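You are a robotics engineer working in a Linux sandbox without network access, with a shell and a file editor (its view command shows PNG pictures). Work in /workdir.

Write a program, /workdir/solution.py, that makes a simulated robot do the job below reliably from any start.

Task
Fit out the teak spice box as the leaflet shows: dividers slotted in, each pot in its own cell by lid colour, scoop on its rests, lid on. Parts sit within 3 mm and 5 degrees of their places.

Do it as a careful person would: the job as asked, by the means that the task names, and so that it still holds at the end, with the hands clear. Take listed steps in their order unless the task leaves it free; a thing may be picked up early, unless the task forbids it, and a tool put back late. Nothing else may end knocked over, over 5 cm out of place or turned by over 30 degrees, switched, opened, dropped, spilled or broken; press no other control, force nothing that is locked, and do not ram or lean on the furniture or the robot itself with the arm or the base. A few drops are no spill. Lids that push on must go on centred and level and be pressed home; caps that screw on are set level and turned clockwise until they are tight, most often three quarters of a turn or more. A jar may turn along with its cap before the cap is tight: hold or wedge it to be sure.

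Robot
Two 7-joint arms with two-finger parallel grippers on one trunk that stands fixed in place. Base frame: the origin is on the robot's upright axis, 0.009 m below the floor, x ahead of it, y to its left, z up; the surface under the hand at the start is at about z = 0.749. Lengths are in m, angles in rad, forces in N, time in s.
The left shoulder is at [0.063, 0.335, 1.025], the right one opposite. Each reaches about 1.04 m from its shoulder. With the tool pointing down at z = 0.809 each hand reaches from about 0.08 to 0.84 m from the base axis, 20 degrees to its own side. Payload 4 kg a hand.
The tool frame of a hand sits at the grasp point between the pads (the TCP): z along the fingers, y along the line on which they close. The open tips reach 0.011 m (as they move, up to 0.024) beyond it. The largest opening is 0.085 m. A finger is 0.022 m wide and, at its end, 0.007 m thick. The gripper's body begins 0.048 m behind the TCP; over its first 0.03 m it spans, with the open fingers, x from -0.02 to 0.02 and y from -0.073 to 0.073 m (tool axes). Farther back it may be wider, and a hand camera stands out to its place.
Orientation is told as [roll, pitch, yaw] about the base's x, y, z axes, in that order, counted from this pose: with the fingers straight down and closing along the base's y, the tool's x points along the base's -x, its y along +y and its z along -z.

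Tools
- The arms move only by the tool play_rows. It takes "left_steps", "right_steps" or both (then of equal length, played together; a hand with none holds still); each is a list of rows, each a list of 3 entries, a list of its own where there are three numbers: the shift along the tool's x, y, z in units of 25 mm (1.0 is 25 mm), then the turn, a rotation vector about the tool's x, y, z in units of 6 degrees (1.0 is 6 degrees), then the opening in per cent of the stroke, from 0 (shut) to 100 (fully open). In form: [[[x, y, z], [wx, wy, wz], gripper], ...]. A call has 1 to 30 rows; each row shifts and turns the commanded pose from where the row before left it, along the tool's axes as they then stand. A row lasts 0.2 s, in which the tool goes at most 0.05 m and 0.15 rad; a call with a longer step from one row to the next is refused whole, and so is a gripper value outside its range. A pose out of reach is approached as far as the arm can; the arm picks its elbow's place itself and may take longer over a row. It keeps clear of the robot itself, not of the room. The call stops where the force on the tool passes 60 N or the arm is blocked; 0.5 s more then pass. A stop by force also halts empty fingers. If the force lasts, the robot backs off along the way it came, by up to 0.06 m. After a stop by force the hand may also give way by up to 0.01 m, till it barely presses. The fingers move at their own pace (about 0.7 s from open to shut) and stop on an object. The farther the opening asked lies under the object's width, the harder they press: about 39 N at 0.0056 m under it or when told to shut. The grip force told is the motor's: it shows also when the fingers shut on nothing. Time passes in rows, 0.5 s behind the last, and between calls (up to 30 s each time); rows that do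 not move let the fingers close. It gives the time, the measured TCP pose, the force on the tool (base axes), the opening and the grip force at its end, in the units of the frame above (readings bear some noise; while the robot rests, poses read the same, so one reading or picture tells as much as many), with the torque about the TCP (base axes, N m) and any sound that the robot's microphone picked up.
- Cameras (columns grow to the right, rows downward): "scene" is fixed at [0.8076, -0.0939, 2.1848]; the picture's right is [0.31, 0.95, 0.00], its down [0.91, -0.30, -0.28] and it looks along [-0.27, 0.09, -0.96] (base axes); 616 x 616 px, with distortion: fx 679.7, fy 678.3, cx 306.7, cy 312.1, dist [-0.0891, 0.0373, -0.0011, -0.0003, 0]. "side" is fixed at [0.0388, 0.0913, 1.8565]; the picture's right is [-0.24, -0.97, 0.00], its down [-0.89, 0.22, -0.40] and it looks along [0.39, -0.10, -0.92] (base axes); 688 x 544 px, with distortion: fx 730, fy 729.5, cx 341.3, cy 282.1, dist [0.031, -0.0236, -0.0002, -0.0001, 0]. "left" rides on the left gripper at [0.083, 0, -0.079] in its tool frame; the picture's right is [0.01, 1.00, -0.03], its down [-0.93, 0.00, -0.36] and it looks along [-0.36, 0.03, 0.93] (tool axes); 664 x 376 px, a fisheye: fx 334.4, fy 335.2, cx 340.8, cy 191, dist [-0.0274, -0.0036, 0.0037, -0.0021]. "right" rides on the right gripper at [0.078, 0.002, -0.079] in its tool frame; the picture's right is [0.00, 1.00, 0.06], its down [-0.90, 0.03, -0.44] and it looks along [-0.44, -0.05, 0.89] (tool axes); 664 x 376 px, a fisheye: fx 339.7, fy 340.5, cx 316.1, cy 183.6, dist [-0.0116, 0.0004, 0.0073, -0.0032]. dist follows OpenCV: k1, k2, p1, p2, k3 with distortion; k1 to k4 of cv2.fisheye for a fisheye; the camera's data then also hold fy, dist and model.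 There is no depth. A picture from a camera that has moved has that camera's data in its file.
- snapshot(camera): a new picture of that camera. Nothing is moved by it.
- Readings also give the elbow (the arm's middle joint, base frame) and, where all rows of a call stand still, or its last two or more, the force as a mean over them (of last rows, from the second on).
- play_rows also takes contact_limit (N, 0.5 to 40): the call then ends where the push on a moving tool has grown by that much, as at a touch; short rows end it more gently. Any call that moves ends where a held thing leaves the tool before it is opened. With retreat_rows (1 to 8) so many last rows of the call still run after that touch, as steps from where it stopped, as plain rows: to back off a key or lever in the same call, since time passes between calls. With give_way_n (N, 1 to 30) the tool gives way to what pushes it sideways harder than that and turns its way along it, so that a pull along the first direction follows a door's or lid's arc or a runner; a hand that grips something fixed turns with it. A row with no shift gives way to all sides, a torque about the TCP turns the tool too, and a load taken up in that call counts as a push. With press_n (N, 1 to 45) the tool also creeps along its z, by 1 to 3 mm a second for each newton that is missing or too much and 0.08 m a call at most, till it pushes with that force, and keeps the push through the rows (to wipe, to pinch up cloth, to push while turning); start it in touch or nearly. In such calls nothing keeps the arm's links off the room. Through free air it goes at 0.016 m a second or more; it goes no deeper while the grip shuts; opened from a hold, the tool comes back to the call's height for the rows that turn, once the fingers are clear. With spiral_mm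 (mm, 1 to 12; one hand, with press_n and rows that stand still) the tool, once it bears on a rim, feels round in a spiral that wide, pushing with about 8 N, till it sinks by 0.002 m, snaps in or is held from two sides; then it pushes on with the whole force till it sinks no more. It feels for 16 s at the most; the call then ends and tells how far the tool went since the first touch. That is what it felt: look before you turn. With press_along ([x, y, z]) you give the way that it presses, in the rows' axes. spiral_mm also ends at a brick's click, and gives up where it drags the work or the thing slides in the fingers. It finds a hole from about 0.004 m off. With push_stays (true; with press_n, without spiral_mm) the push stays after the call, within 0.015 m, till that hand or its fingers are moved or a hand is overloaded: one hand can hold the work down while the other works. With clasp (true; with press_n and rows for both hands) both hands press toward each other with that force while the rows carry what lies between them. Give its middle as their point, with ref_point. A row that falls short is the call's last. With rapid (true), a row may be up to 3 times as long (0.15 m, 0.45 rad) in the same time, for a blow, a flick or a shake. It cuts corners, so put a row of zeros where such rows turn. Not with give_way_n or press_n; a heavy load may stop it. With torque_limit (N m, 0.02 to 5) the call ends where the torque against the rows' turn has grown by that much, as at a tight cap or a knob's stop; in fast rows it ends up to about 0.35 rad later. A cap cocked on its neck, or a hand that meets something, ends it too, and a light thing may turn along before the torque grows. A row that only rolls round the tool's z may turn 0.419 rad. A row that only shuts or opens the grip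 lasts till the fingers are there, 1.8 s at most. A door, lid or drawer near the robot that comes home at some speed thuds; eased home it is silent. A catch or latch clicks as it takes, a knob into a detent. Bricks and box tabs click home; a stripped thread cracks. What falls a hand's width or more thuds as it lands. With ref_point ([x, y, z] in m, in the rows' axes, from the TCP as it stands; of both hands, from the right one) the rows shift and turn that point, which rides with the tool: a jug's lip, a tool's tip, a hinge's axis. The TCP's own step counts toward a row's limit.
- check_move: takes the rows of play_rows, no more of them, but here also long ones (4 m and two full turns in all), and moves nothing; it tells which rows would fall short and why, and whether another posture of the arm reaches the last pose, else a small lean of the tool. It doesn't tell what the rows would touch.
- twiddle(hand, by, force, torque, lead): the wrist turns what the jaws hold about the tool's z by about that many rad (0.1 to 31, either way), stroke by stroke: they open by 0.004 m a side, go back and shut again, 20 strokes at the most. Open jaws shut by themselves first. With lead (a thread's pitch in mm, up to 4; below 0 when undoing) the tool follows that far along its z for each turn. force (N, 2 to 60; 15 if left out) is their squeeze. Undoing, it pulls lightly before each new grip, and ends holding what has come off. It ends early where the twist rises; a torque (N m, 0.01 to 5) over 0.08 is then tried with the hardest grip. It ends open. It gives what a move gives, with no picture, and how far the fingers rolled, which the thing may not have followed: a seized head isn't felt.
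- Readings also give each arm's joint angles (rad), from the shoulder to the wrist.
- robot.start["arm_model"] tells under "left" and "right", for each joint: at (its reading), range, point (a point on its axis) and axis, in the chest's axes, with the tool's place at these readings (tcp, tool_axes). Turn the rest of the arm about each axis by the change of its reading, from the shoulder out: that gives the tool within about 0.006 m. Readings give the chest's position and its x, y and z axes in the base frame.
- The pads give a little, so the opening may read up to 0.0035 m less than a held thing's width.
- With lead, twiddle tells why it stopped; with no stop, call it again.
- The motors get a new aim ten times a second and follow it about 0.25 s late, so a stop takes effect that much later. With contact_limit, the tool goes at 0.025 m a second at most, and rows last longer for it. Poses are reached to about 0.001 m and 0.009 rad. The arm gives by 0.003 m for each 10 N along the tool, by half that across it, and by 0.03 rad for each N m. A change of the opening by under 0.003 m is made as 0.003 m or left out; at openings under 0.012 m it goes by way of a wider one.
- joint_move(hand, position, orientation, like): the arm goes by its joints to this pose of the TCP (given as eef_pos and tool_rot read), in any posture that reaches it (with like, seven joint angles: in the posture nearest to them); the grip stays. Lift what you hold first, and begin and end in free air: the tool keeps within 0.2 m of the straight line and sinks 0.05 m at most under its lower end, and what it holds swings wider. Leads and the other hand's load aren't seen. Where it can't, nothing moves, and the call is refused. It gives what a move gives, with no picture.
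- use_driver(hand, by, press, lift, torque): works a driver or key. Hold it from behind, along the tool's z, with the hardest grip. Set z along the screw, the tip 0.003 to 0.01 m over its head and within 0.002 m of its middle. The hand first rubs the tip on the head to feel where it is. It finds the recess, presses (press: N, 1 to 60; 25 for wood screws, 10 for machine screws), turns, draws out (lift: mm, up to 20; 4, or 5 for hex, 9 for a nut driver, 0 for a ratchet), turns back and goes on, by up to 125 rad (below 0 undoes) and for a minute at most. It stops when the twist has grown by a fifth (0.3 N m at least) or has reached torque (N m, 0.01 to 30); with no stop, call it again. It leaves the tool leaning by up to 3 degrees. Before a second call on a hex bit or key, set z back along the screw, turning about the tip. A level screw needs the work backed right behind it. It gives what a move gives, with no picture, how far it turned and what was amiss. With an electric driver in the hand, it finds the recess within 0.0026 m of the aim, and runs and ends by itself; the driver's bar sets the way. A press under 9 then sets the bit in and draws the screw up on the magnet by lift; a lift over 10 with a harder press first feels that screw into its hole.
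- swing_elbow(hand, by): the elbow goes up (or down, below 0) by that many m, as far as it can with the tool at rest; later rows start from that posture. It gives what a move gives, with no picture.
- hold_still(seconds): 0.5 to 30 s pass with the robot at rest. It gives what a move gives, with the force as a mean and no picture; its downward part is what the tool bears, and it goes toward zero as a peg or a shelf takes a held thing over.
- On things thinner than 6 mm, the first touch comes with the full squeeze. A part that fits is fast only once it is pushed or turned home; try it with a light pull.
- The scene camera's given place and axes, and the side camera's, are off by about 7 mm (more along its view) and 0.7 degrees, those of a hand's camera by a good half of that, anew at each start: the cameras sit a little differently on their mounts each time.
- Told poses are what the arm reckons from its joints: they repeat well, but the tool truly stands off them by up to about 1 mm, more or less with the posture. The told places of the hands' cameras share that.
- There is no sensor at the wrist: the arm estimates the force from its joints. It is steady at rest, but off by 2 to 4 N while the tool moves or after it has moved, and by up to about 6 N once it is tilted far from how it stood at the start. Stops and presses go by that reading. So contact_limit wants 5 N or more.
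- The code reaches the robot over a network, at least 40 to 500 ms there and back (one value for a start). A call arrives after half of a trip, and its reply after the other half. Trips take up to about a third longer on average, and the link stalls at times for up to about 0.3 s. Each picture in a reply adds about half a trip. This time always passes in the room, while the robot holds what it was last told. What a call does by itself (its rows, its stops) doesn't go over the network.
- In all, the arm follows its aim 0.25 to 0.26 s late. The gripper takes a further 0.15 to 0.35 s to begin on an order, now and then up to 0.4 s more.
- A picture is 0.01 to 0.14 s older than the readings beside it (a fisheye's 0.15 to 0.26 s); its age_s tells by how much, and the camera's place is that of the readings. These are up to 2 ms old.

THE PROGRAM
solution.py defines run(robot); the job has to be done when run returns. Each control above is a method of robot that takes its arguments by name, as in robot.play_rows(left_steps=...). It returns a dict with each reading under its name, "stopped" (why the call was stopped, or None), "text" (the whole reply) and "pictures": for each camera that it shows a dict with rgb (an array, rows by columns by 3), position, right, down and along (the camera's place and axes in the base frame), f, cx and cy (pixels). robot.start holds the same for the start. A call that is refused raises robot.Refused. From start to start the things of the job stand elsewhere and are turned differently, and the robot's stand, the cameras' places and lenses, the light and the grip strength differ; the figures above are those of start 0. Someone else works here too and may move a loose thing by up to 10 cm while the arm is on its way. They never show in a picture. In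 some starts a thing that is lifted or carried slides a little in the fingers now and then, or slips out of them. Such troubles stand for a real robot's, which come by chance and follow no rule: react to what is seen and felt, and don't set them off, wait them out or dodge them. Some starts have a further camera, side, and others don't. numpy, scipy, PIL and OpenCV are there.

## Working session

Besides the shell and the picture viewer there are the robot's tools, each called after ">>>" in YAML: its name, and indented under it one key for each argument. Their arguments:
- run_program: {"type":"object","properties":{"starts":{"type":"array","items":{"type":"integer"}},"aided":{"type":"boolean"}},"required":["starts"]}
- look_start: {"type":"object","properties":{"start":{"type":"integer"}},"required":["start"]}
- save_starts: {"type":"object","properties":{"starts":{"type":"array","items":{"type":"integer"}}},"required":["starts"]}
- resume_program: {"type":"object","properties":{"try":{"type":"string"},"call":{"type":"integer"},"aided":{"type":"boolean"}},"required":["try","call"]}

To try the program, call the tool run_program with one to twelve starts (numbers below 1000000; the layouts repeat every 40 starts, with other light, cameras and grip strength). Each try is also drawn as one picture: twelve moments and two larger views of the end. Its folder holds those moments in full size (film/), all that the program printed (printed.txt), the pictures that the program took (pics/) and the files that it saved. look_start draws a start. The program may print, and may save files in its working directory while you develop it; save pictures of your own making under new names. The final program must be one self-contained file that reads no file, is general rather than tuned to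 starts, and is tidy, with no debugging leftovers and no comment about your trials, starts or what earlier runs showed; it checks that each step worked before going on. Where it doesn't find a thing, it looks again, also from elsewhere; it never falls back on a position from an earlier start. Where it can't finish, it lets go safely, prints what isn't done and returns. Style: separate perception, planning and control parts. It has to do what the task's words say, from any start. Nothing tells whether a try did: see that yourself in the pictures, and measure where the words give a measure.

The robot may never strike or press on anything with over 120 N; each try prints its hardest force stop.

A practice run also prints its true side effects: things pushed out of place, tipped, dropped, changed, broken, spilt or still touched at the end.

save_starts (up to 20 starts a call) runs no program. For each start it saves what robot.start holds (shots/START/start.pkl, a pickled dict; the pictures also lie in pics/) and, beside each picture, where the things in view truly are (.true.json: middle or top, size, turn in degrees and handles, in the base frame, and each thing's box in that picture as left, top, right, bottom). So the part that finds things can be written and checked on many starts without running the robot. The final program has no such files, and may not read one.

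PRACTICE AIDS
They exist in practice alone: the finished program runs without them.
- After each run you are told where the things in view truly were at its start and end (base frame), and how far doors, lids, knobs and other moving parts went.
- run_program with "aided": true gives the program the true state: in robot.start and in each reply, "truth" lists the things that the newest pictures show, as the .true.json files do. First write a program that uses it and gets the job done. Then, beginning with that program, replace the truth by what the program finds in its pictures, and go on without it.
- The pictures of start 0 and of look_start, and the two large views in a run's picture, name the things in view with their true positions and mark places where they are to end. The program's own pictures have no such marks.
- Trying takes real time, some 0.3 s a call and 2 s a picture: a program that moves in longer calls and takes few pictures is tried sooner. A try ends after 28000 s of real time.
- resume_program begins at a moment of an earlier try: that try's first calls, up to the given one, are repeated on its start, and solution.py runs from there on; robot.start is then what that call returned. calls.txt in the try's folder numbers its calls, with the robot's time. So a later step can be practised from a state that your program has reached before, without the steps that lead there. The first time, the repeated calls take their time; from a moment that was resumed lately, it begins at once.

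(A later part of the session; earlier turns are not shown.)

```bash
cd /workdir && cat src/f_reach.py src/g_plan.py
```

```text
# ======================================================================================
# Planning: reach and paths
# ======================================================================================

def pointing_down(yaw, pitch=0.0):
    return rotation(yaw * EZ) @ rotation(pitch * EY) @ FINGERS_DOWN


def gap_between(points, others):
    return length(points[:, None] - others).min()


class Reach:
    """Where one arm works at ease, judged by its joint angles with the elbow up.

    A rack hangs on the wall beside the left shoulder, so that arm leans its elbow inward and stays behind a fence.
    """

    def __init__(self, start, side):
        model = start["arm_model"][side]
        self.sign, self.elbow_in = (1, 24 * DEG) if side == "left" else (-1, 0.0)
        self.points, self.axes = np.add(model["point"], start["chest position"]), unit(np.array(model["axis"]))
        self.angles = np.array(model["at"])
        self.tool = pose(np.add(model["tcp"], start["chest position"]), tool_axes(start[side + "_tool_rot"]))
        self.shoulder = self.points[1]
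        self.upper, self.fore, self.hand = length(np.diff([*self.points[1::2], self.tool[:3, 3]], axis=0))
        self.limits = np.array(model["range"])[:, 1]
        self.nearest = length(self.upper * EX + self.fore * rotation(self.limits[3] * EZ)[:, 0]) + 0.012
        self.farthest = self.upper + self.fore - 0.012
        self.fence = np.array([0.55, self.shoulder[1] - 0.015])

    def fence_by(self, box):
        """Sets the fence's corner by the box, which tells where in the room the robot stands."""
        self.fence = np.array([box.middle[0] - 0.19, max(box.middle[1] + 0.385, self.fence[1])])

    def overhang(self, point):
        if self.sign < 0:
            return -1.0
        return point[1] - self.fence[1] - np.clip(point[0] - self.fence[0], 0, 0.17)

    def wrist(self, frame):
        return frame[:3, 3] - self.hand * frame[:3, 2]

    def bearing(self, point):
        return heading(point - self.shoulder)

    def margin(self, frame):
        span = length(self.wrist(frame) - self.shoulder)
        return min(span - self.nearest, self.farthest - span)

    def _elbow_axes(self, frame):
        """Toward the wrist, and square to that upward and inward."""
        ahead = unit(self.wrist(frame) - self.shoulder)
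        inward = unit(np.cross(ahead, EZ))
        return np.array([ahead, np.cross(inward, ahead), self.sign * inward])

    def _links(self, frame):
        """The upper arm and the forearm, with the elbow where it belongs."""
        axes = self._elbow_axes(frame)
        span = np.clip(length(self.wrist(frame) - self.shoulder), self.nearest, self.farthest)
        along = (span ** 2 + self.upper ** 2 - self.fore ** 2) / (2 * span)
        off = math.sqrt(self.upper ** 2 - along ** 2)
        upper = np.array([along, off * math.cos(self.elbow_in), off * math.sin(self.elbow_in)]) @ axes
        return np.array([upper, span * axes[0] - upper])

    def skeleton(self, frame, elbow=None):
        """Points along the arm, the hand and its camera."""
        elbow = self.shoulder + self._links(frame)[0] if elbow is None else elbow
        corners = [self.shoulder, elbow, self.wrist(frame), *carry(frame, [(0, 0, -0.03), (0.08, 0, -0.09)])]
        return np.vstack([np.linspace(first, second, 8) for first, second in zip(corners, corners[1:])])

    def joints(self, frame):
        links = unit(self._links(frame))
        bend = swing(*links)
        upper, fore = (np.c_[np.cross(unit(bend), link), unit(bend), link] for link in links)
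        first, last = (Rotation.from_matrix(turn).as_euler("ZYZ")
                       for turn in (upper, fore.T @ frame[:3, :3] * [-1, -1, 1]))
        return np.r_[first, length(bend), last] * [-self.sign, 1, self.sign, 1, self.sign, 1, self.sign]

    def strain(self, frame):
        """0 at ease, about 1 close to a joint's end or in an awkward posture, infinite out of reach."""
        margin, wrist = self.margin(frame), self.wrist(frame)
        overhang, crowding = self.overhang(wrist), 0.24 - length((wrist - self.shoulder * [1, -1, 1])[:2])
        if margin < 0 or overhang > 0.005 or crowding > 0:
            return math.inf
        joints = self.joints(frame)
        spare = self.limits - np.abs(joints)
        forward = joints[1] * math.cos(self.sign * joints[0] + self.bearing(wrist))
        troubles = [1 - margin / 0.04, 1.3 - spare[5] / 0.25, 1.3 - spare[6] / 0.55, 1.5 - joints[5] / 0.2,
                    1 - forward / 0.12, 0.5 + overhang / 0.03, 1 + crowding / 0.05]
        return (np.maximum(troubles, 0) ** 2).sum() if spare.min() > 0.03 else math.inf

    def _forward(self, angles):
        """The tool's frame at the joint angles, with the places and axes of the joints."""
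        chain, points, axes = pose(), [], []
        for point, axis, change in zip(self.points, self.axes, angles - self.angles):
            points.append(carry(chain, point))
            axes.append(chain[:3, :3] @ axis)
            chain = chain @ pose(point) @ turned(axis * change) @ pose(-point)
        return chain @ self.tool, np.array(points), np.array(axes)

    def easy_stretch(self, angles, frames):
        """How many of the frames the arm follows, moving its joints the least, before its elbow has drifted off."""
        for count, frame in enumerate(frames):
            for share in (0.4, 1.0, 1.0):
                tool, points, axes = self._forward(angles)
                jacobian = np.c_[np.cross(axes, tool[:3, 3] - points), axes].T
                angles = angles + share * np.linalg.lstsq(jacobian, difference(frame, tool), rcond=1e-3)[0]
            _, upward, inward = self._elbow_axes(frame) @ (points[3] - self.shoulder)
            drift = (math.atan2(inward, upward) - self.elbow_in) / DEG
            cramped = (self.limits - np.abs(angles)).min() < 0.05 and abs(drift) > 5
            if abs(drift) > 32 or cramped or (drift < -5 and self.overhang(points[3]) > 0):
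                return count
        return len(frames)

    def split(self, frame):
        """The tool's yaw, counted within the wrist's range, and its lean as a rotation vector in the yawed axes."""
        slant, bearing = swing(-EZ, frame[:3, 2]), self.bearing(self.wrist(frame))
        yaw = heading(-rotation(-slant) @ frame[:3, 0])
        return (yaw - bearing) % (-2 * math.pi) + bearing, rotation(-yaw * EZ) @ slant

    def drawn_in(self, frame):
        """The frame, shifted level until the wrist gets there and is behind the fence."""
        frame = pose(-max(self.overhang(self.wrist(frame)) - 0.005, 0) * EY) @ frame
        wrist = self.wrist(frame) - self.shoulder
        span = np.clip(length(wrist), self.nearest - 0.005, self.farthest + 0.005)
        level = wrist * [1, 1, 0]
        return pose(unit(level) * math.sqrt(max(span ** 2 - wrist[2] ** 2, 1e-4)) - level) @ frame

    def path(self, start, goal, step):
        """Frames from start to goal, at most a step apart, that set off and arrive softly."""
        first, last = (np.hstack([frame[:3, 3], *self.split(frame)]) for frame in (start, goal))
        change = last - first
        if separation(start, goal)[1] < 0.6:
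            change[3] = math.remainder(change[3], 2 * math.pi)
        even = max(length(change[:3]) / step, (abs(change[3]) + length(change[4:])) / 0.13, 1.0)
        count = math.ceil(even) + (4 if even > 2 else 2)
        speeds = np.minimum(np.minimum(np.arange(1, count + 1), np.arange(count, 0, -1)), 3)
        states = first + np.outer(np.cumsum(speeds) / speeds.sum(), change)
        frames = [pose(state[:3], rotation(state[3] * EZ) @ rotation(state[4:]) @ FINGERS_DOWN) for state in states]
        return [self.drawn_in(frame) for frame in frames[:-1]] + [goal]

    def parked(self):
        """High above the table, out of the other arm's way."""
        axes = rotation(-55 * DEG * EY) @ pointing_down(-math.pi)
        return pose(self.shoulder + [0.41, -0.04, 0.46] + self.hand * axes[:, 2], axes)


def facing(mount, target, distance, axes):
    """The tool's frame, with these axes, whose camera looks at the target."""
    sight = mount[:3, :3] @ unit(np.array([0, -0.05, 1]))
    return pose(target - axes @ (mount[:3, 3] + distance * sight), axes)


def looking(reach, mount, target, distance, axes):
    """A frame that faces the target, swung about it as far as the reach demands."""
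    hinge = unit(np.cross(EZ, target - reach.shoulder))
    swings = sorted(itertools.product(range(-45, 46, 3), range(0, 25, 6)), key=length)
    frames = [facing(mount, target, distance, rotation((out * hinge + reach.sign * inward * EX) * DEG) @ axes)
              for out, inward in swings]
    easy = next((frame for frame in frames if reach.margin(frame) > 0.025 and reach.strain(frame) < 0.8), None)
    return reach.drawn_in(min(frames, key=reach.strain)) if easy is None else easy


def watch_post(reach, mount, now, target, worker, worker_skeleton):
    """A frame that faces the other hand's load from the side, as squarely to that hand's pads as there is room for."""
    options = []
    for azimuth, pitch, distance, roll in itertools.product(range(75, 166, 15), (-30, -18, -5), (0.32, 0.39, 0.48),
                                                            range(-90, 91, 45)):
        frame = facing(mount, target, distance, pointing_down((reach.sign * azimuth - 180) * DEG, pitch * DEG))
        sight = unit(target - carry(frame, mount[:3, 3]))
        frame = facing(mount, target, distance, rotation(roll * DEG * sight) @ frame[:3, :3])
        options.append((8 * distance + abs(roll) / 120 - 2 * abs(sight @ worker[:3, 1]) - sight[2], frame))
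    best = (math.inf, reach.parked())
    for cost, frame in sorted(options, key=lambda option: option[0]):
        if cost >= best[0]:
            break
        crowding = max(0.0, 0.21 - gap_between(reach.skeleton(frame), worker_skeleton)) / 0.025
        cost += reach.strain(frame) + crowding ** 2 + 0.4 * separation(frame, now)[1]
        best = min(best, (cost, frame), key=lambda option: option[0])
    return best[1]


# ======================================================================================
# Planning: places and grasps
# ======================================================================================

@dataclass(eq=False)
class Place:
    """Where a part belongs in the box, and how far above that it starts to enter (mm at scale 1)."""
    shape: Shape
    position: tuple
    entry: float
    title: str
    label: str = ""
    drop: float = 0.0       # how far above it the fingers may have to let go

    def frame(self, box):
        return pose(box.points(self.position), box.frame[:3, :3])

    def hover(self, scale):
        """How far above it a part is held while it is lined up."""
        return (POT_HEIGHT if self.shape is POT else self.entry) * scale * MM + 0.012

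    def suits(self, part):
        return part.shape is self.shape and part.label == self.label

    def misfit(self, part, box):
        return separation(part.frame, nearest_twin(self.frame(box), part))


def places(colours):
    """The leaflet's steps in their order."""
    shorts = [Place(SHORT, (GRID_X, y, FLOOR), RIM - FLOOR, f"{name} short divider")
              for name, y in (("right", -PITCH), ("middle", 0), ("left", PITCH))]
    longs = [Place(LONG, (GRID_X + x, 0, FLOOR), RIM - FLOOR, f"{name} long divider")
             for name, x in (("back", PITCH / 2), ("front", -PITCH / 2))]
    pots = [Place(POT, (GRID_X + (1 - row) * PITCH, (column - 1.5) * PITCH, FLOOR), RIM - FLOOR, f"{name} pot", name)
            for (row, column), name in zip(itertools.product(range(3), range(4)), colours)]
    return shorts + longs + pots + [Place(SCOOP, (TROUGH_X, 0, SCOOP_AXIS_Z), 8, "scoop", drop=5 * MM),
                                    Place(LID, (0, 0, LEDGE), RIM - LEDGE, "lid")]


def twins(frame, shape):
    """The poses in which a part of the shape fills a place."""
    turns = {POT: range(0, 360, 15), SHORT: (90, 270), SCOOP: (0,)}.get(shape, (0, 180))
    return [frame @ turned(turn * DEG * EZ) for turn in turns]


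def nearest_twin(frame, part):
    if part.shape is POT:
        return pose(frame[:3, 3], rotation(swing(part.frame[:3, 2], frame[:3, 2])) @ part.frame[:3, :3])
    return min(twins(frame, part.shape), key=lambda twin: separation(twin, part.frame)[1])


def grip_width(part):
    return 2 * {POT: CAP_RADIUS, SCOOP: HANDLE_RADIUS, LID: KNOB_RADIUS}.get(part.shape, DIVIDER_HALF) * part.scale * MM


def holds(part):
    """Ways to hold the part, the best first: (cost, the tool's frame in the part's)."""
    if part.shape is POT:
        spots, spins, tilts = [(0, 0, POT_HEIGHT - 16)], (0,), range(-50, 51, 10)
    elif part.shape is LID:
        spots, spins, tilts = [(0, 0, KNOB_TOP - 21)], range(0, 360, 30), range(-30, 31, 10)
    elif part.shape is SCOOP:
        spots, spins, tilts = [(0, 0, -4)], (90, 270), range(-20, 21, 10)
    else:
        spots = [((along / 22) ** 2 + (17 - depth) / 12, along, DIVIDER_HEIGHT - depth)
                 for along in (0, 10, -10, 18, -18, 21, -21, 31, -31, 48, -48) for depth in (17, 12, 9)]
        spins, tilts = (90, 270), range(-40, 41, 10)
    found = []
    for (cost, along, lowest), spin, tilt in itertools.product(spots, spins, tilts):
        axes = pointing_down(spin * DEG, tilt * DEG)
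        tips = np.array([0, along, lowest]) * part.scale * MM + 8 * MM * abs(math.sin(tilt * DEG)) * EZ
        tips += 6 * MM * axes[:, 2] * [1, 1, 0]
        found.append((cost + (tilt / 35) ** 2, pose(tips - tip_reach(grip_width(part)) * axes[:, 2], axes)))
    return sorted(found, key=lambda item: item[0])


def backed_off(frame, distance):
    """The tool's frame drawn back as nearly upward as the planes of its pads allow."""
    return pose(distance * unit(EZ - frame[2, 1] * frame[:3, 1])) @ frame


@dataclass
class Stance:
    """A frame of the tool at a part, with the gap that each finger leaves to it when open."""
    cost: float
    frame: np.ndarray = None
    gap: float = 0.0


@dataclass
class Transfer:
    cost: float
    side: str = ""
    part: Thing = None
    take: Stance = None
    put: Stance = None


class GraspPlanner:
    """Chooses how one hand takes a part and puts it down, by the arm's ease and the room round the fingers."""

    GAPS = np.array([9, 6, 4, 2.5]) * MM
    LIFT = 0.09

    def __init__(self, scene, part, side, reach):
        self.part, self.side, self.reach = part, side, reach
        table = Solids([block((-2000, 2000), (-2000, 2000), (-100, 0))]).placed(pose(scene.table * EZ))
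        self.obstacles = solids_of(scene.others(part)) + table
        self.wrist = WRIST_SOLIDS.skin()
        self.fingers = [finger_solids(grip_width(part) + 2 * gap).skin() for gap in self.GAPS]

    def improve(self, best, goals, surcharge):
        """A transfer to one of the goals that costs less than the best so far, or else that one."""
        starts = twins(self.part.frame, POT) if self.part.shape is POT else [self.part.frame]
        for cost, hold in holds(self.part):
            cost += surcharge
            if cost >= best.cost:
                break
            put = self.best_stance([goal @ hold for goal in goals], best.cost - cost, 3.5 * MM)
            if put.frame is None:
                continue
            take = self.best_stance([start @ hold for start in starts], best.cost - cost - put.cost, 6 * MM, put.frame)
            if cost + take.cost + put.cost < best.cost:
                best = Transfer(cost + take.cost + put.cost, self.side, self.part, take, put)
        return best

    def best_stance(self, frames, limit, wanted_room, onward=None):
        best = Stance(math.inf)
        efforts = [(self._effort(frame, onward), frame) for frame in frames]
        for effort, frame in sorted(efforts, key=lambda item: item[0]):
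            if not effort < min(best.cost, limit):
                break
            room, gap = self._room(frame, wanted_room)
            cost = effort + 8 * max(0.0, 1 - room / wanted_room) ** 2 if room > -MM else math.inf
            if cost < best.cost:
                best = Stance(cost, frame, gap)
        return best

    def _effort(self, frame, onward):
        if frame[2, 2] > -0.45:
            return math.inf
        reach, yaw = self.reach, self.reach.split(frame)[0]
        roll = yaw - reach.bearing(reach.wrist(frame)) + math.pi
        spin = 0.0 if onward is None else yaw - reach.split(onward)[0]
        strain = max(reach.strain(frame), reach.strain(raised(frame, self.LIFT)))
        return 2 * strain + 0.1 * roll ** 2 + 0.04 * spin ** 2 + (1 + frame[2, 2])

    def _room(self, frame, wanted):
        """The least room on either side of the fingers, with the gap that makes it largest."""
        best = (-math.inf, 0.0)
        around_wrist = self.obstacles.near(frame[:3, 3], 0.2).distance(carry(frame, self.wrist)).min() / 2
        close = self.obstacles.near(frame[:3, 3], 0.08)
        for gap, skin in zip(self.GAPS, self.fingers):
            if best[0] < min(gap, wanted, around_wrist) and gap <= 2 * wanted:
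                best = max(best, (min(gap, around_wrist, close.distance(carry(frame, skin)).min()), gap))
        return best
```

```bash
cd /workdir && cat src/h_hand.py src/i_job.py
```

```text
# ======================================================================================
# Control: one hand
# ======================================================================================

class Hand:
    """Moves one arm by tool frames, and keeps its readings and its camera's calibration."""

    def __init__(self, robot, side, readings):
        self.robot, self.side, self.readings = robot, side, readings
        self.reach = Reach(robot.start, side)
        self.sign = self.reach.sign
        self.mount = inverse(self.frame) @ camera_frame(robot.start["pictures"][side])
        self.correction = pose()
        self.partner = None
        self.opening = min(self.width, STROKE)

    @property
    def frame(self):
        return pose(self.readings[self.side + "_eef_pos"], tool_axes(self.readings[self.side + "_tool_rot"]))

    @property
    def width(self):
        return self.readings[self.side + "_width"]

    @property
    def elbow(self):
        return np.array(self.readings[self.side + "_elbow"])

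    @property
    def is_gripping(self):
        return self.opening < self.width - 0.003

    def skeleton(self):
        return self.reach.skeleton(self.frame, self.elbow)

    def fingers(self):
        return finger_solids(self.width).placed(self.frame)

    def arm(self):
        """The gripper's body, the wrist and the forearm."""
        elbow, wrist = self.elbow, self.reach.wrist(self.frame)
        forearm = drum(50, 0, length(wrist - elbow) / MM, pose(elbow, rotation(swing(EZ, wrist - elbow))))
        return WRIST_SOLIDS.placed(self.frame) + Solids([forearm])

    def play(self, frames, **options):
        """Goes through the frames, a row each. Returns why the robot stopped early, or None."""
        rows, before = [], self.frame
        for frame in frames:
            step = inverse(before) @ frame
            shift, turn = step[:3, 3], rotation_vector(step)
            parts = max(1, math.ceil(length(shift) / 0.049), math.ceil(length(turn) / 0.148))
            rows += [[(rotation(-turn * part / parts) @ shift / parts / 0.025).tolist(),
                      (turn / parts / (6 * DEG)).tolist(), 100 * self.opening / STROKE] for part in range(parts)]
            before = frame
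        for first in range(0, len(rows), 30):
            reply = self.robot.play_rows(**{self.side + "_steps": rows[first:first + 30]}, **options)
            self.readings.update(reply)
            if reply["stopped"]:
                return reply["stopped"]
        return None

    def move(self, *goals, step=0.045, rest=0, **options):
        frames = [self.frame]
        for goal in goals:
            frames += self.reach.path(frames[-1], goal, step)
        return self.play(frames[1:] + frames[-1:] * rest, **options)

    def grip(self, opening):
        self.opening = float(np.clip(opening, 0, STROKE))
        self.play([self.frame] * 2)

    def unwind(self, goal):
        """Goes by the joints to a frame in free air, with the elbow where it belongs and the wrist in mid range."""
        angles = Rotation.from_matrix(goal[:3, :3] @ FINGERS_DOWN).as_euler("xyz")
        try:
            self.readings.update(self.robot.joint_move(hand=self.side, position=goal[:3, 3].tolist(),
                                                       orientation=angles.tolist(),
                                                       like=self.reach.joints(goal).tolist()))
        except self.robot.Refused:
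            self.move(goal)

    def easy_stretch(self, frames):
        return self.reach.easy_stretch(np.array(self.readings[self.side + "_joint angles"]), frames)

    def is_at(self, frame, tolerance=0.008):
        shift, turn = separation(self.frame, frame)
        return shift < tolerance and turn < 5 * tolerance

    def travel(self, goal, step=0.045, right_of_way=True):
        """A long move through free air. The other hand makes way, and the elbow is brought back as it drifts."""
        frames = self.reach.path(self.frame, goal, step)
        swept = np.vstack([self.reach.skeleton(frame) for frame in frames[::-2]])
        if right_of_way and not self.partner.is_gripping and gap_between(swept, self.partner.skeleton()) < 0.16:
            self.partner.park()
        for _ in range(5):
            easy = self.easy_stretch(frames)
            if easy == len(frames):
                break
            stopped = self.move(frames[easy - 1], step=step) if easy > 2 else None
            if stopped:
                return stopped
            self.unwind(frames[easy])
            frames = self.reach.path(self.frame, goal, step)
        return self.play(frames + [goal] * 2)

    def go_empty(self, goal, right_of_way=True):
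        self.opening = STROKE
        if not self.is_at(goal):
            self.travel(goal, right_of_way=right_of_way)

    def park(self):
        self.go_empty(self.reach.parked(), right_of_way=False)


# ======================================================================================
# Control: the job
# ======================================================================================

class Mishap(Exception):
    """A step did not go as planned."""


class Lookout:
    """Takes the pictures, and keeps the scene up to date from them."""

    def __init__(self, robot, hands):
        self.robot, self.hands, self.scene = robot, hands, None

    def snap(self, hand):
        picture = self.robot.snapshot(camera=hand.side)["pictures"][hand.side]
        blockers = hand.fingers() + hand.partner.fingers() + hand.partner.arm()
        return View(picture, hand.side, blockers, hand.correction)

    @staticmethod
    def aim(hand, target, distance, yaw, pitch):
        """The frame for a look. The yaw (degrees) tells how far the camera stands from ahead toward its arm's side."""
        axes = pointing_down((hand.sign * yaw - 180) * DEG, pitch * DEG)
        return looking(hand.reach, hand.mount, target, distance, axes)

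    def look(self, hand, *aim):
        hand.go_empty(self.aim(hand, *aim))
        return self.snap(hand)

    def look_closely(self, hand, part, yaw):
        """A look before a grasp with that yaw. A long part is seen broadside instead, so that both its ends show."""
        if part.shape in (SHORT, LONG, SCOOP):
            easiest = hand.reach.bearing(part.middle) - math.pi
            yaw = easiest + math.remainder(heading(part.frame[:3, 1]) + math.pi / 2 - easiest, math.pi)
        distance = {LONG: 0.23, LID: 0.32}.get(part.shape, 0.21)
        return self.look(hand, part.middle, distance, hand.sign * (yaw / DEG + 180), 8)

    def beside(self, hand, ahead, out):
        return self.scene.box.middle + [ahead, hand.sign * out, 0.02]

    def is_on_side(self, hand, point, out=0.16):
        return hand.sign * (point - self.scene.box.middle)[1] > out

    @staticmethod
    def watch(worker, frame, target):
        """Stands the other hand where it sees what the worker, at that frame, holds at the target."""
        hand, skeleton = worker.partner, worker.reach.skeleton(frame)
        post = watch_post(hand.reach, hand.mount, hand.frame, target, frame,
                          np.vstack([skeleton, worker.skeleton()]) if worker.is_gripping else skeleton)
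        if not hand.is_at(post, 0.03):
            hand.go_empty(post)

    def get_bearings(self):
        """Finds the box and calibrates both cameras on it."""
        middle = np.array([0.55, 0.0, TABLE_GUESS + 0.03])
        for attempt in range(3):
            posts = {hand: self.aim(hand, middle + [0.04 * attempt, 0.13 * hand.sign, 0], 0.45, 60, 12)
                     for hand in self.hands.values()}
            for hand, post in posts.items():
                hand.unwind(post)
                hand.grip(STROKE)
            views = [self.snap(hand) for hand in posts]
            box = find_box(views, middle, 0.42)
            if box is None:
                continue
            self.scene = Scene(box)
            for hand in reversed(posts):
                hand.reach.fence_by(box)
                hand.partner.park()
                target = self.beside(hand, 0, 0)
                ahead = hand.sign * hand.reach.bearing(target) / DEG
                for distance, yaw, pitch in CALIBRATION_LOOKS:
                    views.append(self.look(hand, target, distance, ahead + yaw, pitch))
            corrections = calibrate(box, views)
            if corrections:
                for side, correction in corrections.items():
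                    self.hands[side].correction = correction
                return views
        raise Mishap("the box was not found")

    def read_leaflet(self, views):
        self.scene.find_leaflet(views)
        for side, distance, yaw, pitch in LEAFLET_LOOKS:
            hand, leaflet = self.hands[side], self.scene.leaflet
            hand.partner.park()
            target = leaflet.points((130, -30, 0)) if leaflet else self.scene.box.middle + [0.25, 0, 0.11]
            view = self.look(hand, target, distance, yaw, pitch)
            colours = self.scene.find_leaflet([view]) and self.scene.read_leaflet(view)
            if colours:
                return colours
        raise Mishap("the leaflet could not be read")

    def survey(self, hand, centre, half, shapes):
        """Looks at an area from several sides: drops the parts that have gone and seeks the missing ones."""
        scene = self.scene
        hand.partner.park()
        views = [self.look(hand, centre + ahead * EX, 0.35, yaw, pitch) for ahead, yaw, pitch in SURVEY_LOOKS]
        if scene.track(scene.box, views, (2.5, 2.5, 0.2)) is False and not scene.seek_box(views):
            print("the box is not where it was")
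        for part in list(scene.parts):
            if (np.abs(part.middle - centre)[:2] < half).all() and scene.track(part, views) is False:
                scene.parts.remove(part)
        for fallen in (False, True):
            scene.seek(shapes, views, centre, np.add(half, 0.08), fallen)

    def survey_mats(self):
        for side, shapes in (("right", (LID, SHORT)), ("left", (POT, LONG, SCOOP))):
            self.survey(self.hands[side], self.beside(self.hands[side], -0.05, 0.31), (0.25, 0.22), shapes)

    def search(self, first):
        """Surveys round a point, and then the whole table for as long as a part is missing."""
        box = self.scene.box
        areas = [first] + [box.middle + [-0.05, out, 0] for out in (0.3, -0.3, 0.0)]
        for centre in areas:
            hand = self.hands["left" if centre[1] > box.middle[1] else "right"]
            self.survey(hand, np.r_[centre[:2], self.scene.table + 0.03], 0.22, KIT)
            if not self.scene.missing():
                return


CALIBRATION_LOOKS = ((0.31, 125, -15), (0.21, 85, 20), (0.36, 30, 30), (0.22, -15, 0), (0.30, -65, -10))
LEAFLET_LOOKS = (("right", 0.34, -150, -20), ("right", 0.38, -120, -10), ("left", 0.36, 110, -10))
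SURVEY_LOOKS = ((-0.03, -45, 15), (0.05, 0, 12), (-0.11, 15, 20), (-0.02, 70, 14))


class Handling:
    """One transfer of a part by one hand."""

    def __init__(self, lookout, transfer, grid):
        self.lookout, self.scene, self.transfer, self.grid = lookout, lookout.scene, transfer, grid
        self.hand, self.part = lookout.hands[transfer.side], transfer.part
        self.width, self.origin = grip_width(self.part), self.part.frame
        self.in_hand = inverse(transfer.take.frame) @ self.part.frame

    def is_holding(self):
        return self.hand.opening < self.width and -0.0039 < self.hand.width - self.width < 0.003

    def check_hold(self, stopped=None):
        self.part.frame = self.hand.frame @ self.in_hand
        if not self.is_holding():
            raise Mishap("it is not between the fingers")
        if stopped:
            raise Mishap(stopped)

    def take(self):
        hand, stance = self.hand, self.transfer.take
        hand.opening = self.width + 2 * stance.gap
        over = backed_off(stance.frame, 0.035)
        if hand.travel(raised(over, 0.035)) or hand.move(over, step=0.02, rest=1) or not hand.is_at(over):
            raise Mishap("the hand does not get there")
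        if hand.move(stance.frame, step=0.004, contact_limit=7):
            raise Mishap("the fingers met something on their way down")
        hand.grip(self.width - 0.008)
        self.in_hand = inverse(hand.frame) @ self.part.frame
        self.in_hand[1, 3] -= carry(inverse(hand.frame), stance.frame[:3, 3])[1]
        self.check_hold()

    def carry(self):
        """Lifts the part clear of what stands on its way, and takes it over its place."""
        hand, start, goal = self.hand, self.hand.frame, self.transfer.put.frame
        level = self.scene.table + (FLOOR + POT_HEIGHT) * self.part.scale * MM + 0.012
        skin = self.part.shape.solids.placed(self.in_hand, self.part.scale).skin()
        high = [raised(frame, level - carry(frame, skin)[:, 2].min()) for frame in (start, goal)]
        self.check_hold(hand.move(raised(start, 0.012), step=0.004))
        frames = hand.reach.path(*high, 0.03)
        if hand.easy_stretch(frames) < len(frames):
            high = [raised(frame, 0.04) for frame in high]
        self.check_hold(hand.move(high[0], step=0.03) or hand.travel(high[1], step=0.03))

    def measure(self, slack=1.0):
        """Sees how the part lies in the fingers and where the box is."""
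        hand, scene, part = self.hand, self.scene, self.part
        watched = self.lookout.snap(hand.partner)
        own = self.lookout.snap(hand)
        told = watched.frame
        pads = inverse(self.in_hand) @ pose((tip_reach(self.width) - 0.008) * EZ)
        blockers = [other for other in scene.others(scene.box) if not (self.grid and other.shape in DIVIDERS)]
        for wide in (slack, 4.0):
            box, part.frame, watched.frame = scene.landmark(self.grid), hand.frame @ self.in_hand, told
            plays = [Play([box], (1.5 * wide, 1.5 * wide, 0.7), (0.05, 0.05, 0.4 * wide)), Play([watched], 0.7, 0.1)]
            box_support = fit([box], [own, watched], plays, blockers, round(10 + 5 * wide)).support(box)
            grasp = Play([part], (2.5 * wide, 0.4, 2 * wide), (0.7, 2.5 * wide, 0.4), pivot=pads)
            match = fit([part], [own, watched], [grasp], scene.others(part), round(12 + 8 * wide))
            if box_support > 0.8 * SURE[BOX] and match.support(part) > 0.8 * SURE[part.shape]:
                scene.move_box(box.frame, part)
                self.in_hand = inverse(hand.frame) @ part.frame
                return
        part.frame = hand.frame @ self.in_hand
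        raise Mishap("the part or the box is not seen as expected")

    def seat(self, place):
        """The tool's frame with the part in its place."""
        return nearest_twin(place.frame(self.scene.box), self.part) @ inverse(self.in_hand)

    def line_up(self, place, height):
        hand = self.hand
        for _ in range(4):
            goal = raised(self.seat(place), height)
            self.check_hold(hand.move(goal, step=0.02, rest=1))
            if not hand.is_at(goal):
                raise Mishap("the hand does not get there")
            self.lookout.watch(hand, goal, self.part.middle)
            self.measure()
            shift, turn = separation(hand.frame, raised(self.seat(place), height))
            if shift < 3 * MM and turn < 2 * DEG:
                return

    def insert(self, place):
        hand, entry = self.hand, place.entry * self.part.scale * MM + 0.004
        for aside in (0 * EX, 0 * EX, EX, -EX, EY, -EY):
            self.line_up(place, place.hover(self.part.scale))
            seat = pose(1.5 * MM * self.scene.box.frame[:3, :3] @ aside) @ self.seat(place)
            self.check_hold(hand.move(at_height(seat, hand.frame[2, 3] - 0.002)))
            if not hand.move(raised(seat, entry), step=0.005, contact_limit=8):
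                hand.play([raised(seat, height) for height in np.arange(entry - MM, -3 * MM, -2 * MM)], contact_limit=8)
            self.check_hold()
            if (hand.frame - seat)[2, 3] < place.drop + 3 * MM and (self.part.shape is POT or self.is_home(place)):
                return
        raise Mishap("it does not go in")

    def is_home(self, place):
        self.measure()
        home = replace(self.part, frame=nearest_twin(place.frame(self.scene.box), self.part))
        return length(self.part.core() - home.core()).max() < place.drop + 2.5 * MM

    def let_go(self, gap):
        if self.part.shape is SCOOP:
            self.hand.move(raised(self.hand.frame, 1.5 * MM))
        self.hand.grip(max(self.width + 2 * gap, 0.0125))
        over = backed_off(self.hand.frame, 0.03)
        self.hand.move(over, step=0.01)
        self.hand.move(raised(over, 0.04), rest=1)

    def break_off(self):
        """Ends the transfer safely: a part that is still held goes back to where it was taken."""
        hand, home = self.hand, self.origin @ inverse(self.in_hand)
        if self.is_holding():
            level = max(hand.frame[2, 3], home[2, 3] + 0.09)
            for frame in (at_height(hand.frame, level), at_height(home, level), raised(home, 0.03)):
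                hand.travel(frame, step=0.03)
            hand.move(home, step=0.002, contact_limit=7)
            self.part.frame = hand.frame @ self.in_hand
        self.let_go(self.transfer.take.gap)


class Job:
    ATTEMPTS = 4

    def __init__(self, robot):
        readings = dict(robot.start)
        self.hands = {side: Hand(robot, side, readings) for side in ("right", "left")}
        self.hands["left"].partner, self.hands["right"].partner = self.hands.values()
        self.lookout = Lookout(robot, self.hands)
        self.places = []

    @property
    def scene(self):
        return self.lookout.scene

    def work(self):
        self.places = places(self.lookout.read_leaflet(self.lookout.get_bearings()))
        self.lookout.survey_mats()
        for place in self.places:
            self.fill(place)

    def part_at(self, place):
        for part in filter(place.suits, self.scene.parts):
            shift, turn = place.misfit(part, self.scene.box)
            if shift < 3 * MM and turn < 5 * DEG:
                return part
        return None

    def fill(self, place):
        for _ in range(self.ATTEMPTS):
            handling = None
            try:
                grid = [] if place.shape in DIVIDERS else self.places[:5]
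                handling = Handling(self.lookout, self.prepare(place), grid)
                handling.take()
                handling.carry()
                handling.insert(place)
                handling.let_go(handling.transfer.put.gap)
                part, handling = handling.part, None
                views = [self.lookout.snap(hand) for hand in self.hands.values()]
                if not self.scene.track(part, views, 1.5) or not self.part_at(place):
                    raise Mishap("it does not sit in its place")
            except Mishap as mishap:
                print(f"{place.title}: {mishap}")
                if handling:
                    handling.break_off()
                self.lookout.search(self.focus.middle)
            if self.part_at(place):
                return
        raise Mishap(f"the {place.title} could not be fitted")

    def plan(self, place, parts):
        goals = twins(raised(place.frame(self.scene.box), place.drop), place.shape)
        best = Transfer(math.inf)
        choices = [(0.0 if self.lookout.is_on_side(hand, part.middle, 0.0) else 1.2, hand, part)
                   for hand in self.hands.values() for part in parts]
        for crossing, hand, part in sorted(choices, key=lambda choice: choice[0]):
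            best = GraspPlanner(self.scene, part, hand.side, hand.reach).improve(best, goals, crossing)
        if best.part is None:
            raise Mishap("there is no way to take it" if parts else "it was not found")
        return best

    def prepare(self, place):
        """Chooses a part for the place, and plans its transfer from a fresh close look."""
        seated = [self.part_at(other) for other in self.places]
        parts = [part for part in self.scene.parts if place.suits(part) and part not in seated]
        self.focus = parts[0] if parts else self.scene.box
        transfer = self.plan(place, parts)
        hand, self.focus = self.hands[transfer.side], transfer.part
        hover = place.hover(transfer.part.scale)
        self.lookout.watch(hand, raised(transfer.put.frame, hover),
                           carry(transfer.put.frame @ inverse(transfer.take.frame), transfer.part.middle) + hover * EZ)
        view = self.lookout.look_closely(hand, transfer.part, hand.reach.split(transfer.take.frame)[0])
        if not self.scene.track(transfer.part, [view]):
            raise Mishap("it is no longer where it was")
        return self.plan(place, [transfer.part])

    def finish(self):
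        if self.scene:
            for hand in self.hands.values():
                hand.park()
        undone = [place.title for place in self.places if not self.part_at(place)] if self.places else ["everything"]
        print("not done: " + ", ".join(undone) if undone else "the spice box is fitted out")


def run(robot):
    job = Job(robot)
    try:
        job.work()
    except Mishap as mishap:
        print(mishap)
    job.finish()
```

```bash
cd /workdir && cat devtail.py mk.sh ed.py tl.py pv.py rp.py dump.py tp.py ends.py; ls runs runs/*
```

```text
# ---- development only
import pickle, time, traceback
_run, _LOG, _OUT, _STATE = run, [], [], {"n": 0, "t": 0}
np.set_printoptions(precision=2, suppress=True, linewidth=200)
def note(*a): _OUT.append(f"[{_STATE['n']} {_STATE['t']:.0f}s] " + " ".join(str(x) for x in a))
_print = print
def print(*a): note("PRINT", *a); _print(f"[{_STATE['n']}]", *a)
def _d(a, b): return difference(a, b) / np.r_[[MM] * 3, [DEG] * 3]
class _Rec:
    def __init__(self, robot): self.robot, self.start, self.Refused = robot, robot.start, robot.Refused
    def __getattr__(self, name):
        def call(**kw):
            _STATE["n"] += 1
            try: r = getattr(self.robot, name)(**kw)
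            except self.Refused as e:
                _LOG.append((name, kw, str(e))); note("REFUSED", name, e); raise
            c = dict(r); c["pictures"] = {k: {**p, "rgb": cv2.imencode(".png", np.asarray(p["rgb"]))[1]} for k, p in (r.get("pictures") or {}).items()} if not _STATE.get("replay") else {}
            _LOG.append((name, kw, c)); _STATE["t"] = r.get("time_s", _STATE["t"])
            if r.get("stopped"): note("STOP", r["stopped"][:150], [(s, r[s + "_force"]) for s in ("left", "right") if s + "_steps" in kw])
            if "left_elbow" in r: _STATE["elbow"] = max(_STATE.get("elbow", (0, 0)), (r["left_elbow"][1] * (_STATE["n"] > 6), _STATE["n"]))
            for l in r.get("text", "").split("\n"):
                if any(w in l for w in ("leant", "out of reach", "sound", "heard", "thud")): note("TEXT", l[:150])
            return r
        return call
def _wrap(owner, name, after):
    f = getattr(owner, name) if not isinstance(owner, dict) else owner[name]
    def g(*a, **k):
        pre = after(*a, **k); next(pre); r = None
        try:
            r = f(*a, **k); return r
        finally:
            try: pre.send(r)
            except StopIteration: pass
    if isinstance(owner, dict): owner[name] = g
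    else: setattr(owner, name, g)
_FITS = []
def _a(things, views, plays, others=(), reach=12):
    f0 = things[0].frame; m = yield
    _STATE["fit"] = f"{things[0].shape.kind} sup {m.support(things[0]):.2f} " + " ".join(f"{m.support(things[0], v):.2f}/{len(m.found(things[0], v))}" for v in views)
    _FITS.append((_STATE["n"], replace(things[0]), views, [replace(o) for o in others], m.support(things[0]))) if _STATE.get("keep") else None
    if _STATE.get("loud"): note("   fit", _STATE["fit"], "moved", _d(things[0].frame, f0))
_wrap(globals(), "fit", _a)
def _a(box, views):
    r = yield
    note("calibrate", box.frame[:3, 3] / MM, round(heading(box.frame[:3, 0]) / DEG, 2), round(box.scale, 4), _STATE["fit"], r and {k: _d(v, pose()) for k, v in r.items()})
_wrap(globals(), "calibrate", _a)
def _a(colours):
    r = yield
    if len(colours) == 12: note("colours", *r[0], round(r[1]))
_wrap(globals(), "name_colours", _a)
def _a(self, views):
    r = yield
    note("leaflet", r, _STATE["fit"])
_wrap(Scene, "find_leaflet", _a)
def _a(self, thing, views, *a):
    f0 = thing.frame; r = yield
    note("track", thing.label, r, _STATE["fit"], "moved", _d(thing.frame, f0))
_wrap(Scene, "track", _a)
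def _a(self, part, views):
    r = yield
    if r[0] > 0.8 * SURE[part.shape]: part.sup = _STATE["fit"]
_wrap(Scene, "_examine", _a)
def _a(self, part, views):
    yield
    note("add", part.sup, part.middle / MM, "lean", round(lean(part.frame) / DEG, 1), "yaw", round(heading(part.frame[:3, 0]) / DEG, 1), part.colour)
_wrap(Scene, "_add", _a)
def _a(self, *a, **k):
    _STATE["loud"] = 1; yield
    _STATE["loud"] = 0
_wrap(Handling, "measure", _a)
def _a(self):
    t = self.transfer; s = self.hand.reach.split
    note("take", t.side, f"cost {t.cost:.2f} = {t.take.cost:.2f}+{t.put.cost:.2f} gaps {t.take.gap / MM} {t.put.gap / MM} yaw {s(t.take.frame)[0] / DEG:.0f} {s(t.put.frame)[0] / DEG:.0f} tilt {length(s(t.take.frame)[1]) / DEG:.0f} {length(s(t.put.frame)[1]) / DEG:.0f} hold", inverse(self.in_hand)[:3, 3] / MM)
    yield
    note("  width", round(self.hand.width / MM, 1), "of", round(self.width / MM, 1), "err", _d(self.hand.frame, t.take.frame))
_wrap(Handling, "take", _a)
def _a(self, place):
    yield
    note("  inserted", _d(self.hand.frame, self.seat(place)), "force", self.hand.readings[self.hand.side + "_force"], "width", round(self.hand.width / MM, 1))
_wrap(Handling, "insert", _a)
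def _a(self, *goals, **k):
    r = yield
    e = separation(self.frame, goals[-1])
    if not r and (e[0] > 0.0045 or e[1] > 0.02): note("  SHORT", self.side, _d(self.frame, goals[-1]), goals[-1][:3, 3], np.array(self.readings[self.side + "_joint angles"]))
_wrap(Hand, "move", _a)
def _a(self, place):
    note("=====", place.title); yield
    p = self.part_at(place)
    note("  RESULT", place.title, p and _d(p.frame, nearest_twin(place.frame(self.scene.box), p)))
    if _STATE.get("until") == place.title: raise Mishap("dev stop")
_wrap(Job, "fill", _a)
def run(robot):
    t0, c0 = time.time(), time.process_time()
    try: _run(_Rec(robot))
    except Exception: print(traceback.format_exc()[-900:])
    if not _STATE.get("replay"):
        if "truth" in robot.start:
            for c in robot.start["pictures"]:
                if c in ("scene", "side"): _Rec(robot).snapshot(camera=c)
        print("real", round(time.time() - t0), "cpu", round(time.process_time() - c0), "elbow", _STATE.get("elbow"))
        pickle.dump((dict(robot.start), _LOG), open("log.pkl", "wb")); open("notes.txt", "w").write("\n".join(_OUT) + "\n")
#!/bin/sh
cd /workdir; cat src/*.py devtail.py > solution.py
[ -n "$1" ] && echo "$1" >> solution.py
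python -m py_compile solution.py && wc -l solution.py
import glob
def sub(part,*pairs):
    p=glob.glob(f'/workdir/src/{part}_*.py')[0] if len(part)==1 else '/workdir/'+part; s=open(p).read()
    for a,b in zip(pairs[::2],pairs[1::2]):
        if isinstance(a,tuple):
            assert s.count(a[0])==1,(part,a[0],s.count(a[0])); i=s.index(a[0]); j=s.index(a[1],i+1) if a[1] else len(s); s=s[:i]+b+s[j:]
        else:
            assert s.count(a)==1,(part,a,s.count(a)); s=s.replace(a,b)
    open(p,'w').write(s)
"""python tl.py RUN from to [name-filter]: the calls with the truth"""
import sys
from rp import *
def extra(c): return [l[:170] for l in c['text'].split('\n') if not l.replace('play_rows ','').replace('joint_move ','').startswith(('left_','right_','chest','time_s','left joints','right joints'))]
if __name__=='__main__':
    s,L=load(sys.argv[1]); last={}
    for i in range(int(sys.argv[2])-1,min(int(sys.argv[3]),len(L))):
        n,k,c=L[i]
        if isinstance(c,str): print(i+1,n,c); continue
        side='left' if 'left_steps' in k else 'right' if 'right_steps' in k else k.get('hand') or k.get('camera')
        print(i+1,n[:5],side[0],len(k.get(side+'_steps',[])),*([c['time_s'],c[side+'_eef_pos'],c[side+'_width'],c[side+'_force'],extra(c)] if n!='snapshot' else []))
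        for o in c.get('truth') or []:
            if len(sys.argv)>4 and any(f in o['name'] for f in sys.argv[4:]):
                v=(o.get('centre'),o.get('yaw'),o.get('tilt'))
                if last.get(o['name'])!=v: print('      ',o['name'],*v)
                last[o['name']]=v
"""python pv.py RUN:call[:x,y,zoom] ...: logged pictures"""
import sys
from rp import *
ims=[];C={}
for a in sys.argv[1:]:
    r,n,*w=a.split(':'); L=C.get(r) or C.setdefault(r,load(r)[1])
    for cam,p in L[int(n)-1][2]['pictures'].items():
        im=cv2.imdecode(p['rgb'],1)[...,::-1].copy()
        if w:
            x,y,z=map(float,w[0].split(',')); im=cv2.warpAffine(im,np.array([[z,0,332-z*x],[0,z,188-z*y]]),(664,376),flags=cv2.INTER_CUBIC)
        cv2.putText(im,f'{r} {n} {cam}',(3,12),0,.45,(0,255,255)); ims.append(im)
mont(ims,2,'v/a.png')
import os,sys,pickle,glob,types
os.environ.setdefault('OMP_NUM_THREADS','1'); os.environ.setdefault('OPENBLAS_NUM_THREADS','1')
import numpy as np, cv2
from mont import mont
def rundir(r): return r if os.path.isdir(r) else glob.glob('/workdir/runs/*'+r.replace('/','_start'))[0]
def load(r): return pickle.load(open(rundir(r)+'/log.pkl','rb'))
class End(BaseException): pass
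class Fake:
    class Refused(Exception): pass
    def __init__(s,r,until=10**9): s.start,s.log=load(r); s.i=0; s.until=until
    def __getattr__(s,name):
        def call(**kw):
            if s.i>=min(len(s.log),s.until): raise End('end')
            n,k,c=s.log[s.i]; s.i+=1
            if n!=name or set(k)!=set(kw) or k.get('camera')!=kw.get('camera'): raise End(f'diverged at {s.i}: {name} vs {n}')
            if isinstance(c,str): raise s.Refused(c)
            return {**c,'pictures':{k:{**p,'rgb':cv2.imdecode(p['rgb'],1)} for k,p in c['pictures'].items()}}
        return call
def module(src):
    M=types.ModuleType('sol'); sys.modules['sol']=M; exec(compile(open(src).read(),src,'exec'),M.__dict__); M._print=lambda *a:None; return M
def replay(r,until=10**9,src=None,hook=None):
    M=module(src or rundir(r)+'/solution.py'); M._STATE.update(replay=1,keep=1)
    init=M.Job.__init__
    def keep(self,robot): init(self,robot); M.job=self
    M.Job.__init__=keep
    if hook: hook(M)
    try: M.run(Fake(r,until))
    except End as e:
        if str(e)!='end': print(e)
    return M
def draw(M,view,things,others=(),z=2,col=(0,255,0),crop=None):
    im=cv2.resize(view.rgb[...,::-1].astype(np.uint8),None,fx=z,fy=z,interpolation=cv2.INTER_CUBIC); pts=[]
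    for t in things:
        P,E=M.visible_edges(t,view,M.solids_of(o for o in {*things,*others} if o is not t))
        A,B=[((view.pixels(P+g*E)*z+(z-1)/2)*16).astype(int) for g in(.5,-.5)]; pts+=list(A/16)
        for a,b in zip(A,B): cv2.line(im,tuple(map(int,a)),tuple(map(int,b)),col,1,cv2.LINE_AA,4)
    if crop:
        c=(np.min(pts,0)+np.max(pts,0))/2 if pts else view.pixels(things[0].middle)*z
        im=cv2.getRectSubPix(im,crop,tuple(map(float,np.round(c))))
    return im
def show(M,sel,out='v/a.png',z=3,crop=(640,480),cols=None):
    ims=[]
    for n,kind in sel:
        n,t,V,O,s=[f for f in M._FITS if f[0]==n and kind in f[1].shape.kind][-1]
        for v in V:
            im=draw(M,v,[t],O,z,crop=crop); cv2.putText(im,f'{n} {v.camera}',(3,12),0,.45,(0,255,255)); ims.append(im)
    mont(ims,cols or 2,out)
from rp import *
def dump(r):
    f=rundir(r)+'/fits.pkl'
    if not os.path.exists(f):
        M=replay(r); ids={}; VV=[]
        def tv(v):
            if id(v) not in ids: ids[id(v)]=len(VV); VV.append({**v.__dict__,'rgb':cv2.imencode('.png',v.rgb.astype(np.uint8))[1],'blockers':v.blockers.items})
            return ids[id(v)]
        tt=lambda t:(t.shape.kind,t.frame,t.scale)
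        pickle.dump(([(n,tt(t),[tv(v) for v in V],[tt(o) for o in O],s) for n,t,V,O,s in M._FITS],VV),open(f,'wb'))
    return pickle.load(open(f,'rb'))
def fits(M,r,kind,sel=lambda n,s,V:True):
    F,VV=dump(r); S={s.kind:s for s in (M.BOX,M.POT,M.SCOOP,M.LID,M.LEAFLET,M.SHORT,M.LONG)}
    def mv(i):
        v=M.View.__new__(M.View); v.__dict__.update(VV[i]); v.rgb=cv2.imdecode(v.rgb,1).astype(np.float32); v.blockers=M.Solids(v.blockers); return v
    mt=lambda t:M.Thing(S[t[0]],t[1],t[2])
    for n,t,V,O,s in F:
        if kind in t[0] and sel(n,s,V): yield n,mt(t),[mv(i) for i in V],[mt(o) for o in O]
def current():
    os.system('cat src/*.py > /tmp/cur%d.py'%os.getpid()); return module('/tmp/cur%d.py'%os.getpid())
"""plans all transfers on true layouts"""
from dump import *
import time
from dev import truth,start
np.set_printoptions(precision=2,suppress=True,linewidth=200)
M=current(); globals().update({k:v for k,v in M.__dict__.items() if not k.startswith('__')})
def true_scene(n):
    T=truth(n); b=[t for t in T if 'box' in t['name']][0]; s=b['size'][0]/0.28
    sc=Scene(Thing(BOX,pose([*b['centre'][:2],b['foot_top_z'][0]],rotation((b['yaw']+90)*DEG*EZ)),s))
    for t in T:
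        sh=POT if 'pot' in t['name'] else SHORT if 'short' in t['name'] else LONG if 'long' in t['name'] else SCOOP if 'scoop' in t['name'] else LID if 'lid' in t['name'] else None
        if sh: sc.parts.append(Thing(sh,pose([*t['centre'][:2],sc.table+MAT+(.0155*s if sh is SCOOP else 0)],rotation((t['yaw']-90)*DEG*EZ)),s))
    for p,c in zip(sc.of_shape(POT),LID_COLOURS): p.label=c
    return sc
class R: pass
def job_for(n):
    r=R(); r.start=start(n); j=Job(r); j.lookout.scene=true_scene(n)
    for h in j.hands.values(): h.reach.fence_by(j.scene.box)
    j.places=places(list(np.random.default_rng(n).permutation(list(LID_COLOURS)))); return j
if __name__=='__main__':
  for n in map(int,sys.argv[1:]):
    j=job_for(n); out=[]; t0=time.time(); done=[]
    for pl in j.places:
        parts=[p for p in j.scene.parts if pl.suits(p) and p not in done]
        if not parts: continue
        try: t=j.plan(pl,parts)
        except Mishap: out.append(pl.shape.kind[:2]+':NONE'); continue
        h=j.hands[t.side]; t.part.frame=t.put.frame@inverse(t.take.frame)@t.part.frame; done.append(t.part); hv=pl.hover(1); f=raised(t.put.frame,hv); o=h.partner
        w=watch_post(o.reach,o.mount,o.reach.parked(),t.part.middle+hv*EZ,f,h.reach.skeleton(f)); sight=t.part.middle+hv*EZ-carry(w,o.mount[:3,3])
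        out.append(f"{pl.shape.kind[:2]}{t.side[0].upper()}{t.cost:.1f}"+(f"[{gap_between(o.reach.skeleton(w),h.reach.skeleton(f))*100:.0f},{o.reach.strain(w):.1f},{length(sight)*100:.0f},{abs(unit(sight)@f[:3,1]):.1f}]" if pl.shape is not POT or len(out)%6==0 else ''))
    print(n,round(time.time()-t0),' '.join(out))
"""python ends.py RUN...: the two large end views of each run, cropped"""
import sys
from rp import *
ims=[]
for r in sys.argv[1:]:
    im=cv2.imread(rundir(r)+'/film.png'); print(im.shape); ims.append(im)
mont(ims,1,'v/a.png')
runs:
003_start0
005_start0
006_start1
006_start2
006_start26
006_start29
007_start0
008_start0
008_start1
008_start2
009_start0
009_start1
009_start2
009_start26
009_start3
009_start39
009_start4
009_start5
010_start0
010_start1
010_start2
010_start26

runs/003_start0:
calls.txt
film
film.png
log.pkl
pics
printed.txt
solution.py

runs/005_start0:
calls.txt
film
film.png
log.pkl
pics
printed.txt
solution.py

runs/006_start1:
cal.pkl
calls.txt
film
film.png
log.pkl
pics
printed.txt
solution.py

runs/006_start2:
cal.pkl
calls.txt
film
film.png
log.pkl
pics
printed.txt
solution.py

runs/006_start26:
cal.pkl
calls.txt
film
film.png
log.pkl
pics
printed.txt
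solution.py

runs/006_start29:
cal.pkl
calls.txt
film
film.png
log.pkl
pics
printed.txt
solution.py

runs/007_start0:
calls.txt
film
film.png
pics
printed.txt
solution.py

runs/008_start0:
calls.txt
film
film.png
fits.pkl
log.pkl
notes.txt
pics
printed.txt
solution.py

runs/008_start1:
calls.txt
film
film.png
fits.pkl
log.pkl
notes.txt
pics
printed.txt
solution.py

runs/008_start2:
calls.txt
film
film.png
fits.pkl
log.pkl
notes.txt
pics
printed.txt
solution.py

runs/009_start0:
calls.txt
film
film.png
fits.pkl
log.pkl
notes.txt
pics
printed.txt
solution.py

runs/009_start1:
calls.txt
film
film.png
fits.pkl
log.pkl
notes.txt
pics
printed.txt
solution.py

runs/009_start2:
calls.txt
film
film.png
log.pkl
notes.txt
pics
printed.txt
solution.py

runs/009_start26:
calls.txt
film
film.png
log.pkl
notes.txt
pics
printed.txt
solution.py

runs/009_start3:
calls.txt
film
film.png
log.pkl
notes.txt
pics
printed.txt
solution.py

runs/009_start39:
calls.txt
film
film.png
log.pkl
notes.txt
pics
printed.txt
solution.py

runs/009_start4:
calls.txt
film
film.png
fits.pkl
log.pkl
notes.txt
pics
printed.txt
solution.py

runs/009_start5:
calls.txt
film
film.png
fits.pkl
log.pkl
notes.txt
pics
printed.txt
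solution.py

runs/010_start0:
calls.txt
film
film.png
fits.pkl
log.pkl
notes.txt
pics
printed.txt
solution.py

runs/010_start1:
calls.txt
film
film.png
fits.pkl
log.pkl
notes.txt
pics
printed.txt
solution.py

runs/010_start2:
calls.txt
film
film.png
fits.pkl
log.pkl
notes.txt
pics
printed.txt
solution.py

runs/010_start26:
calls.txt
film
film.png
fits.pkl
log.pkl
notes.txt
pics
printed.txt
solution.py
```

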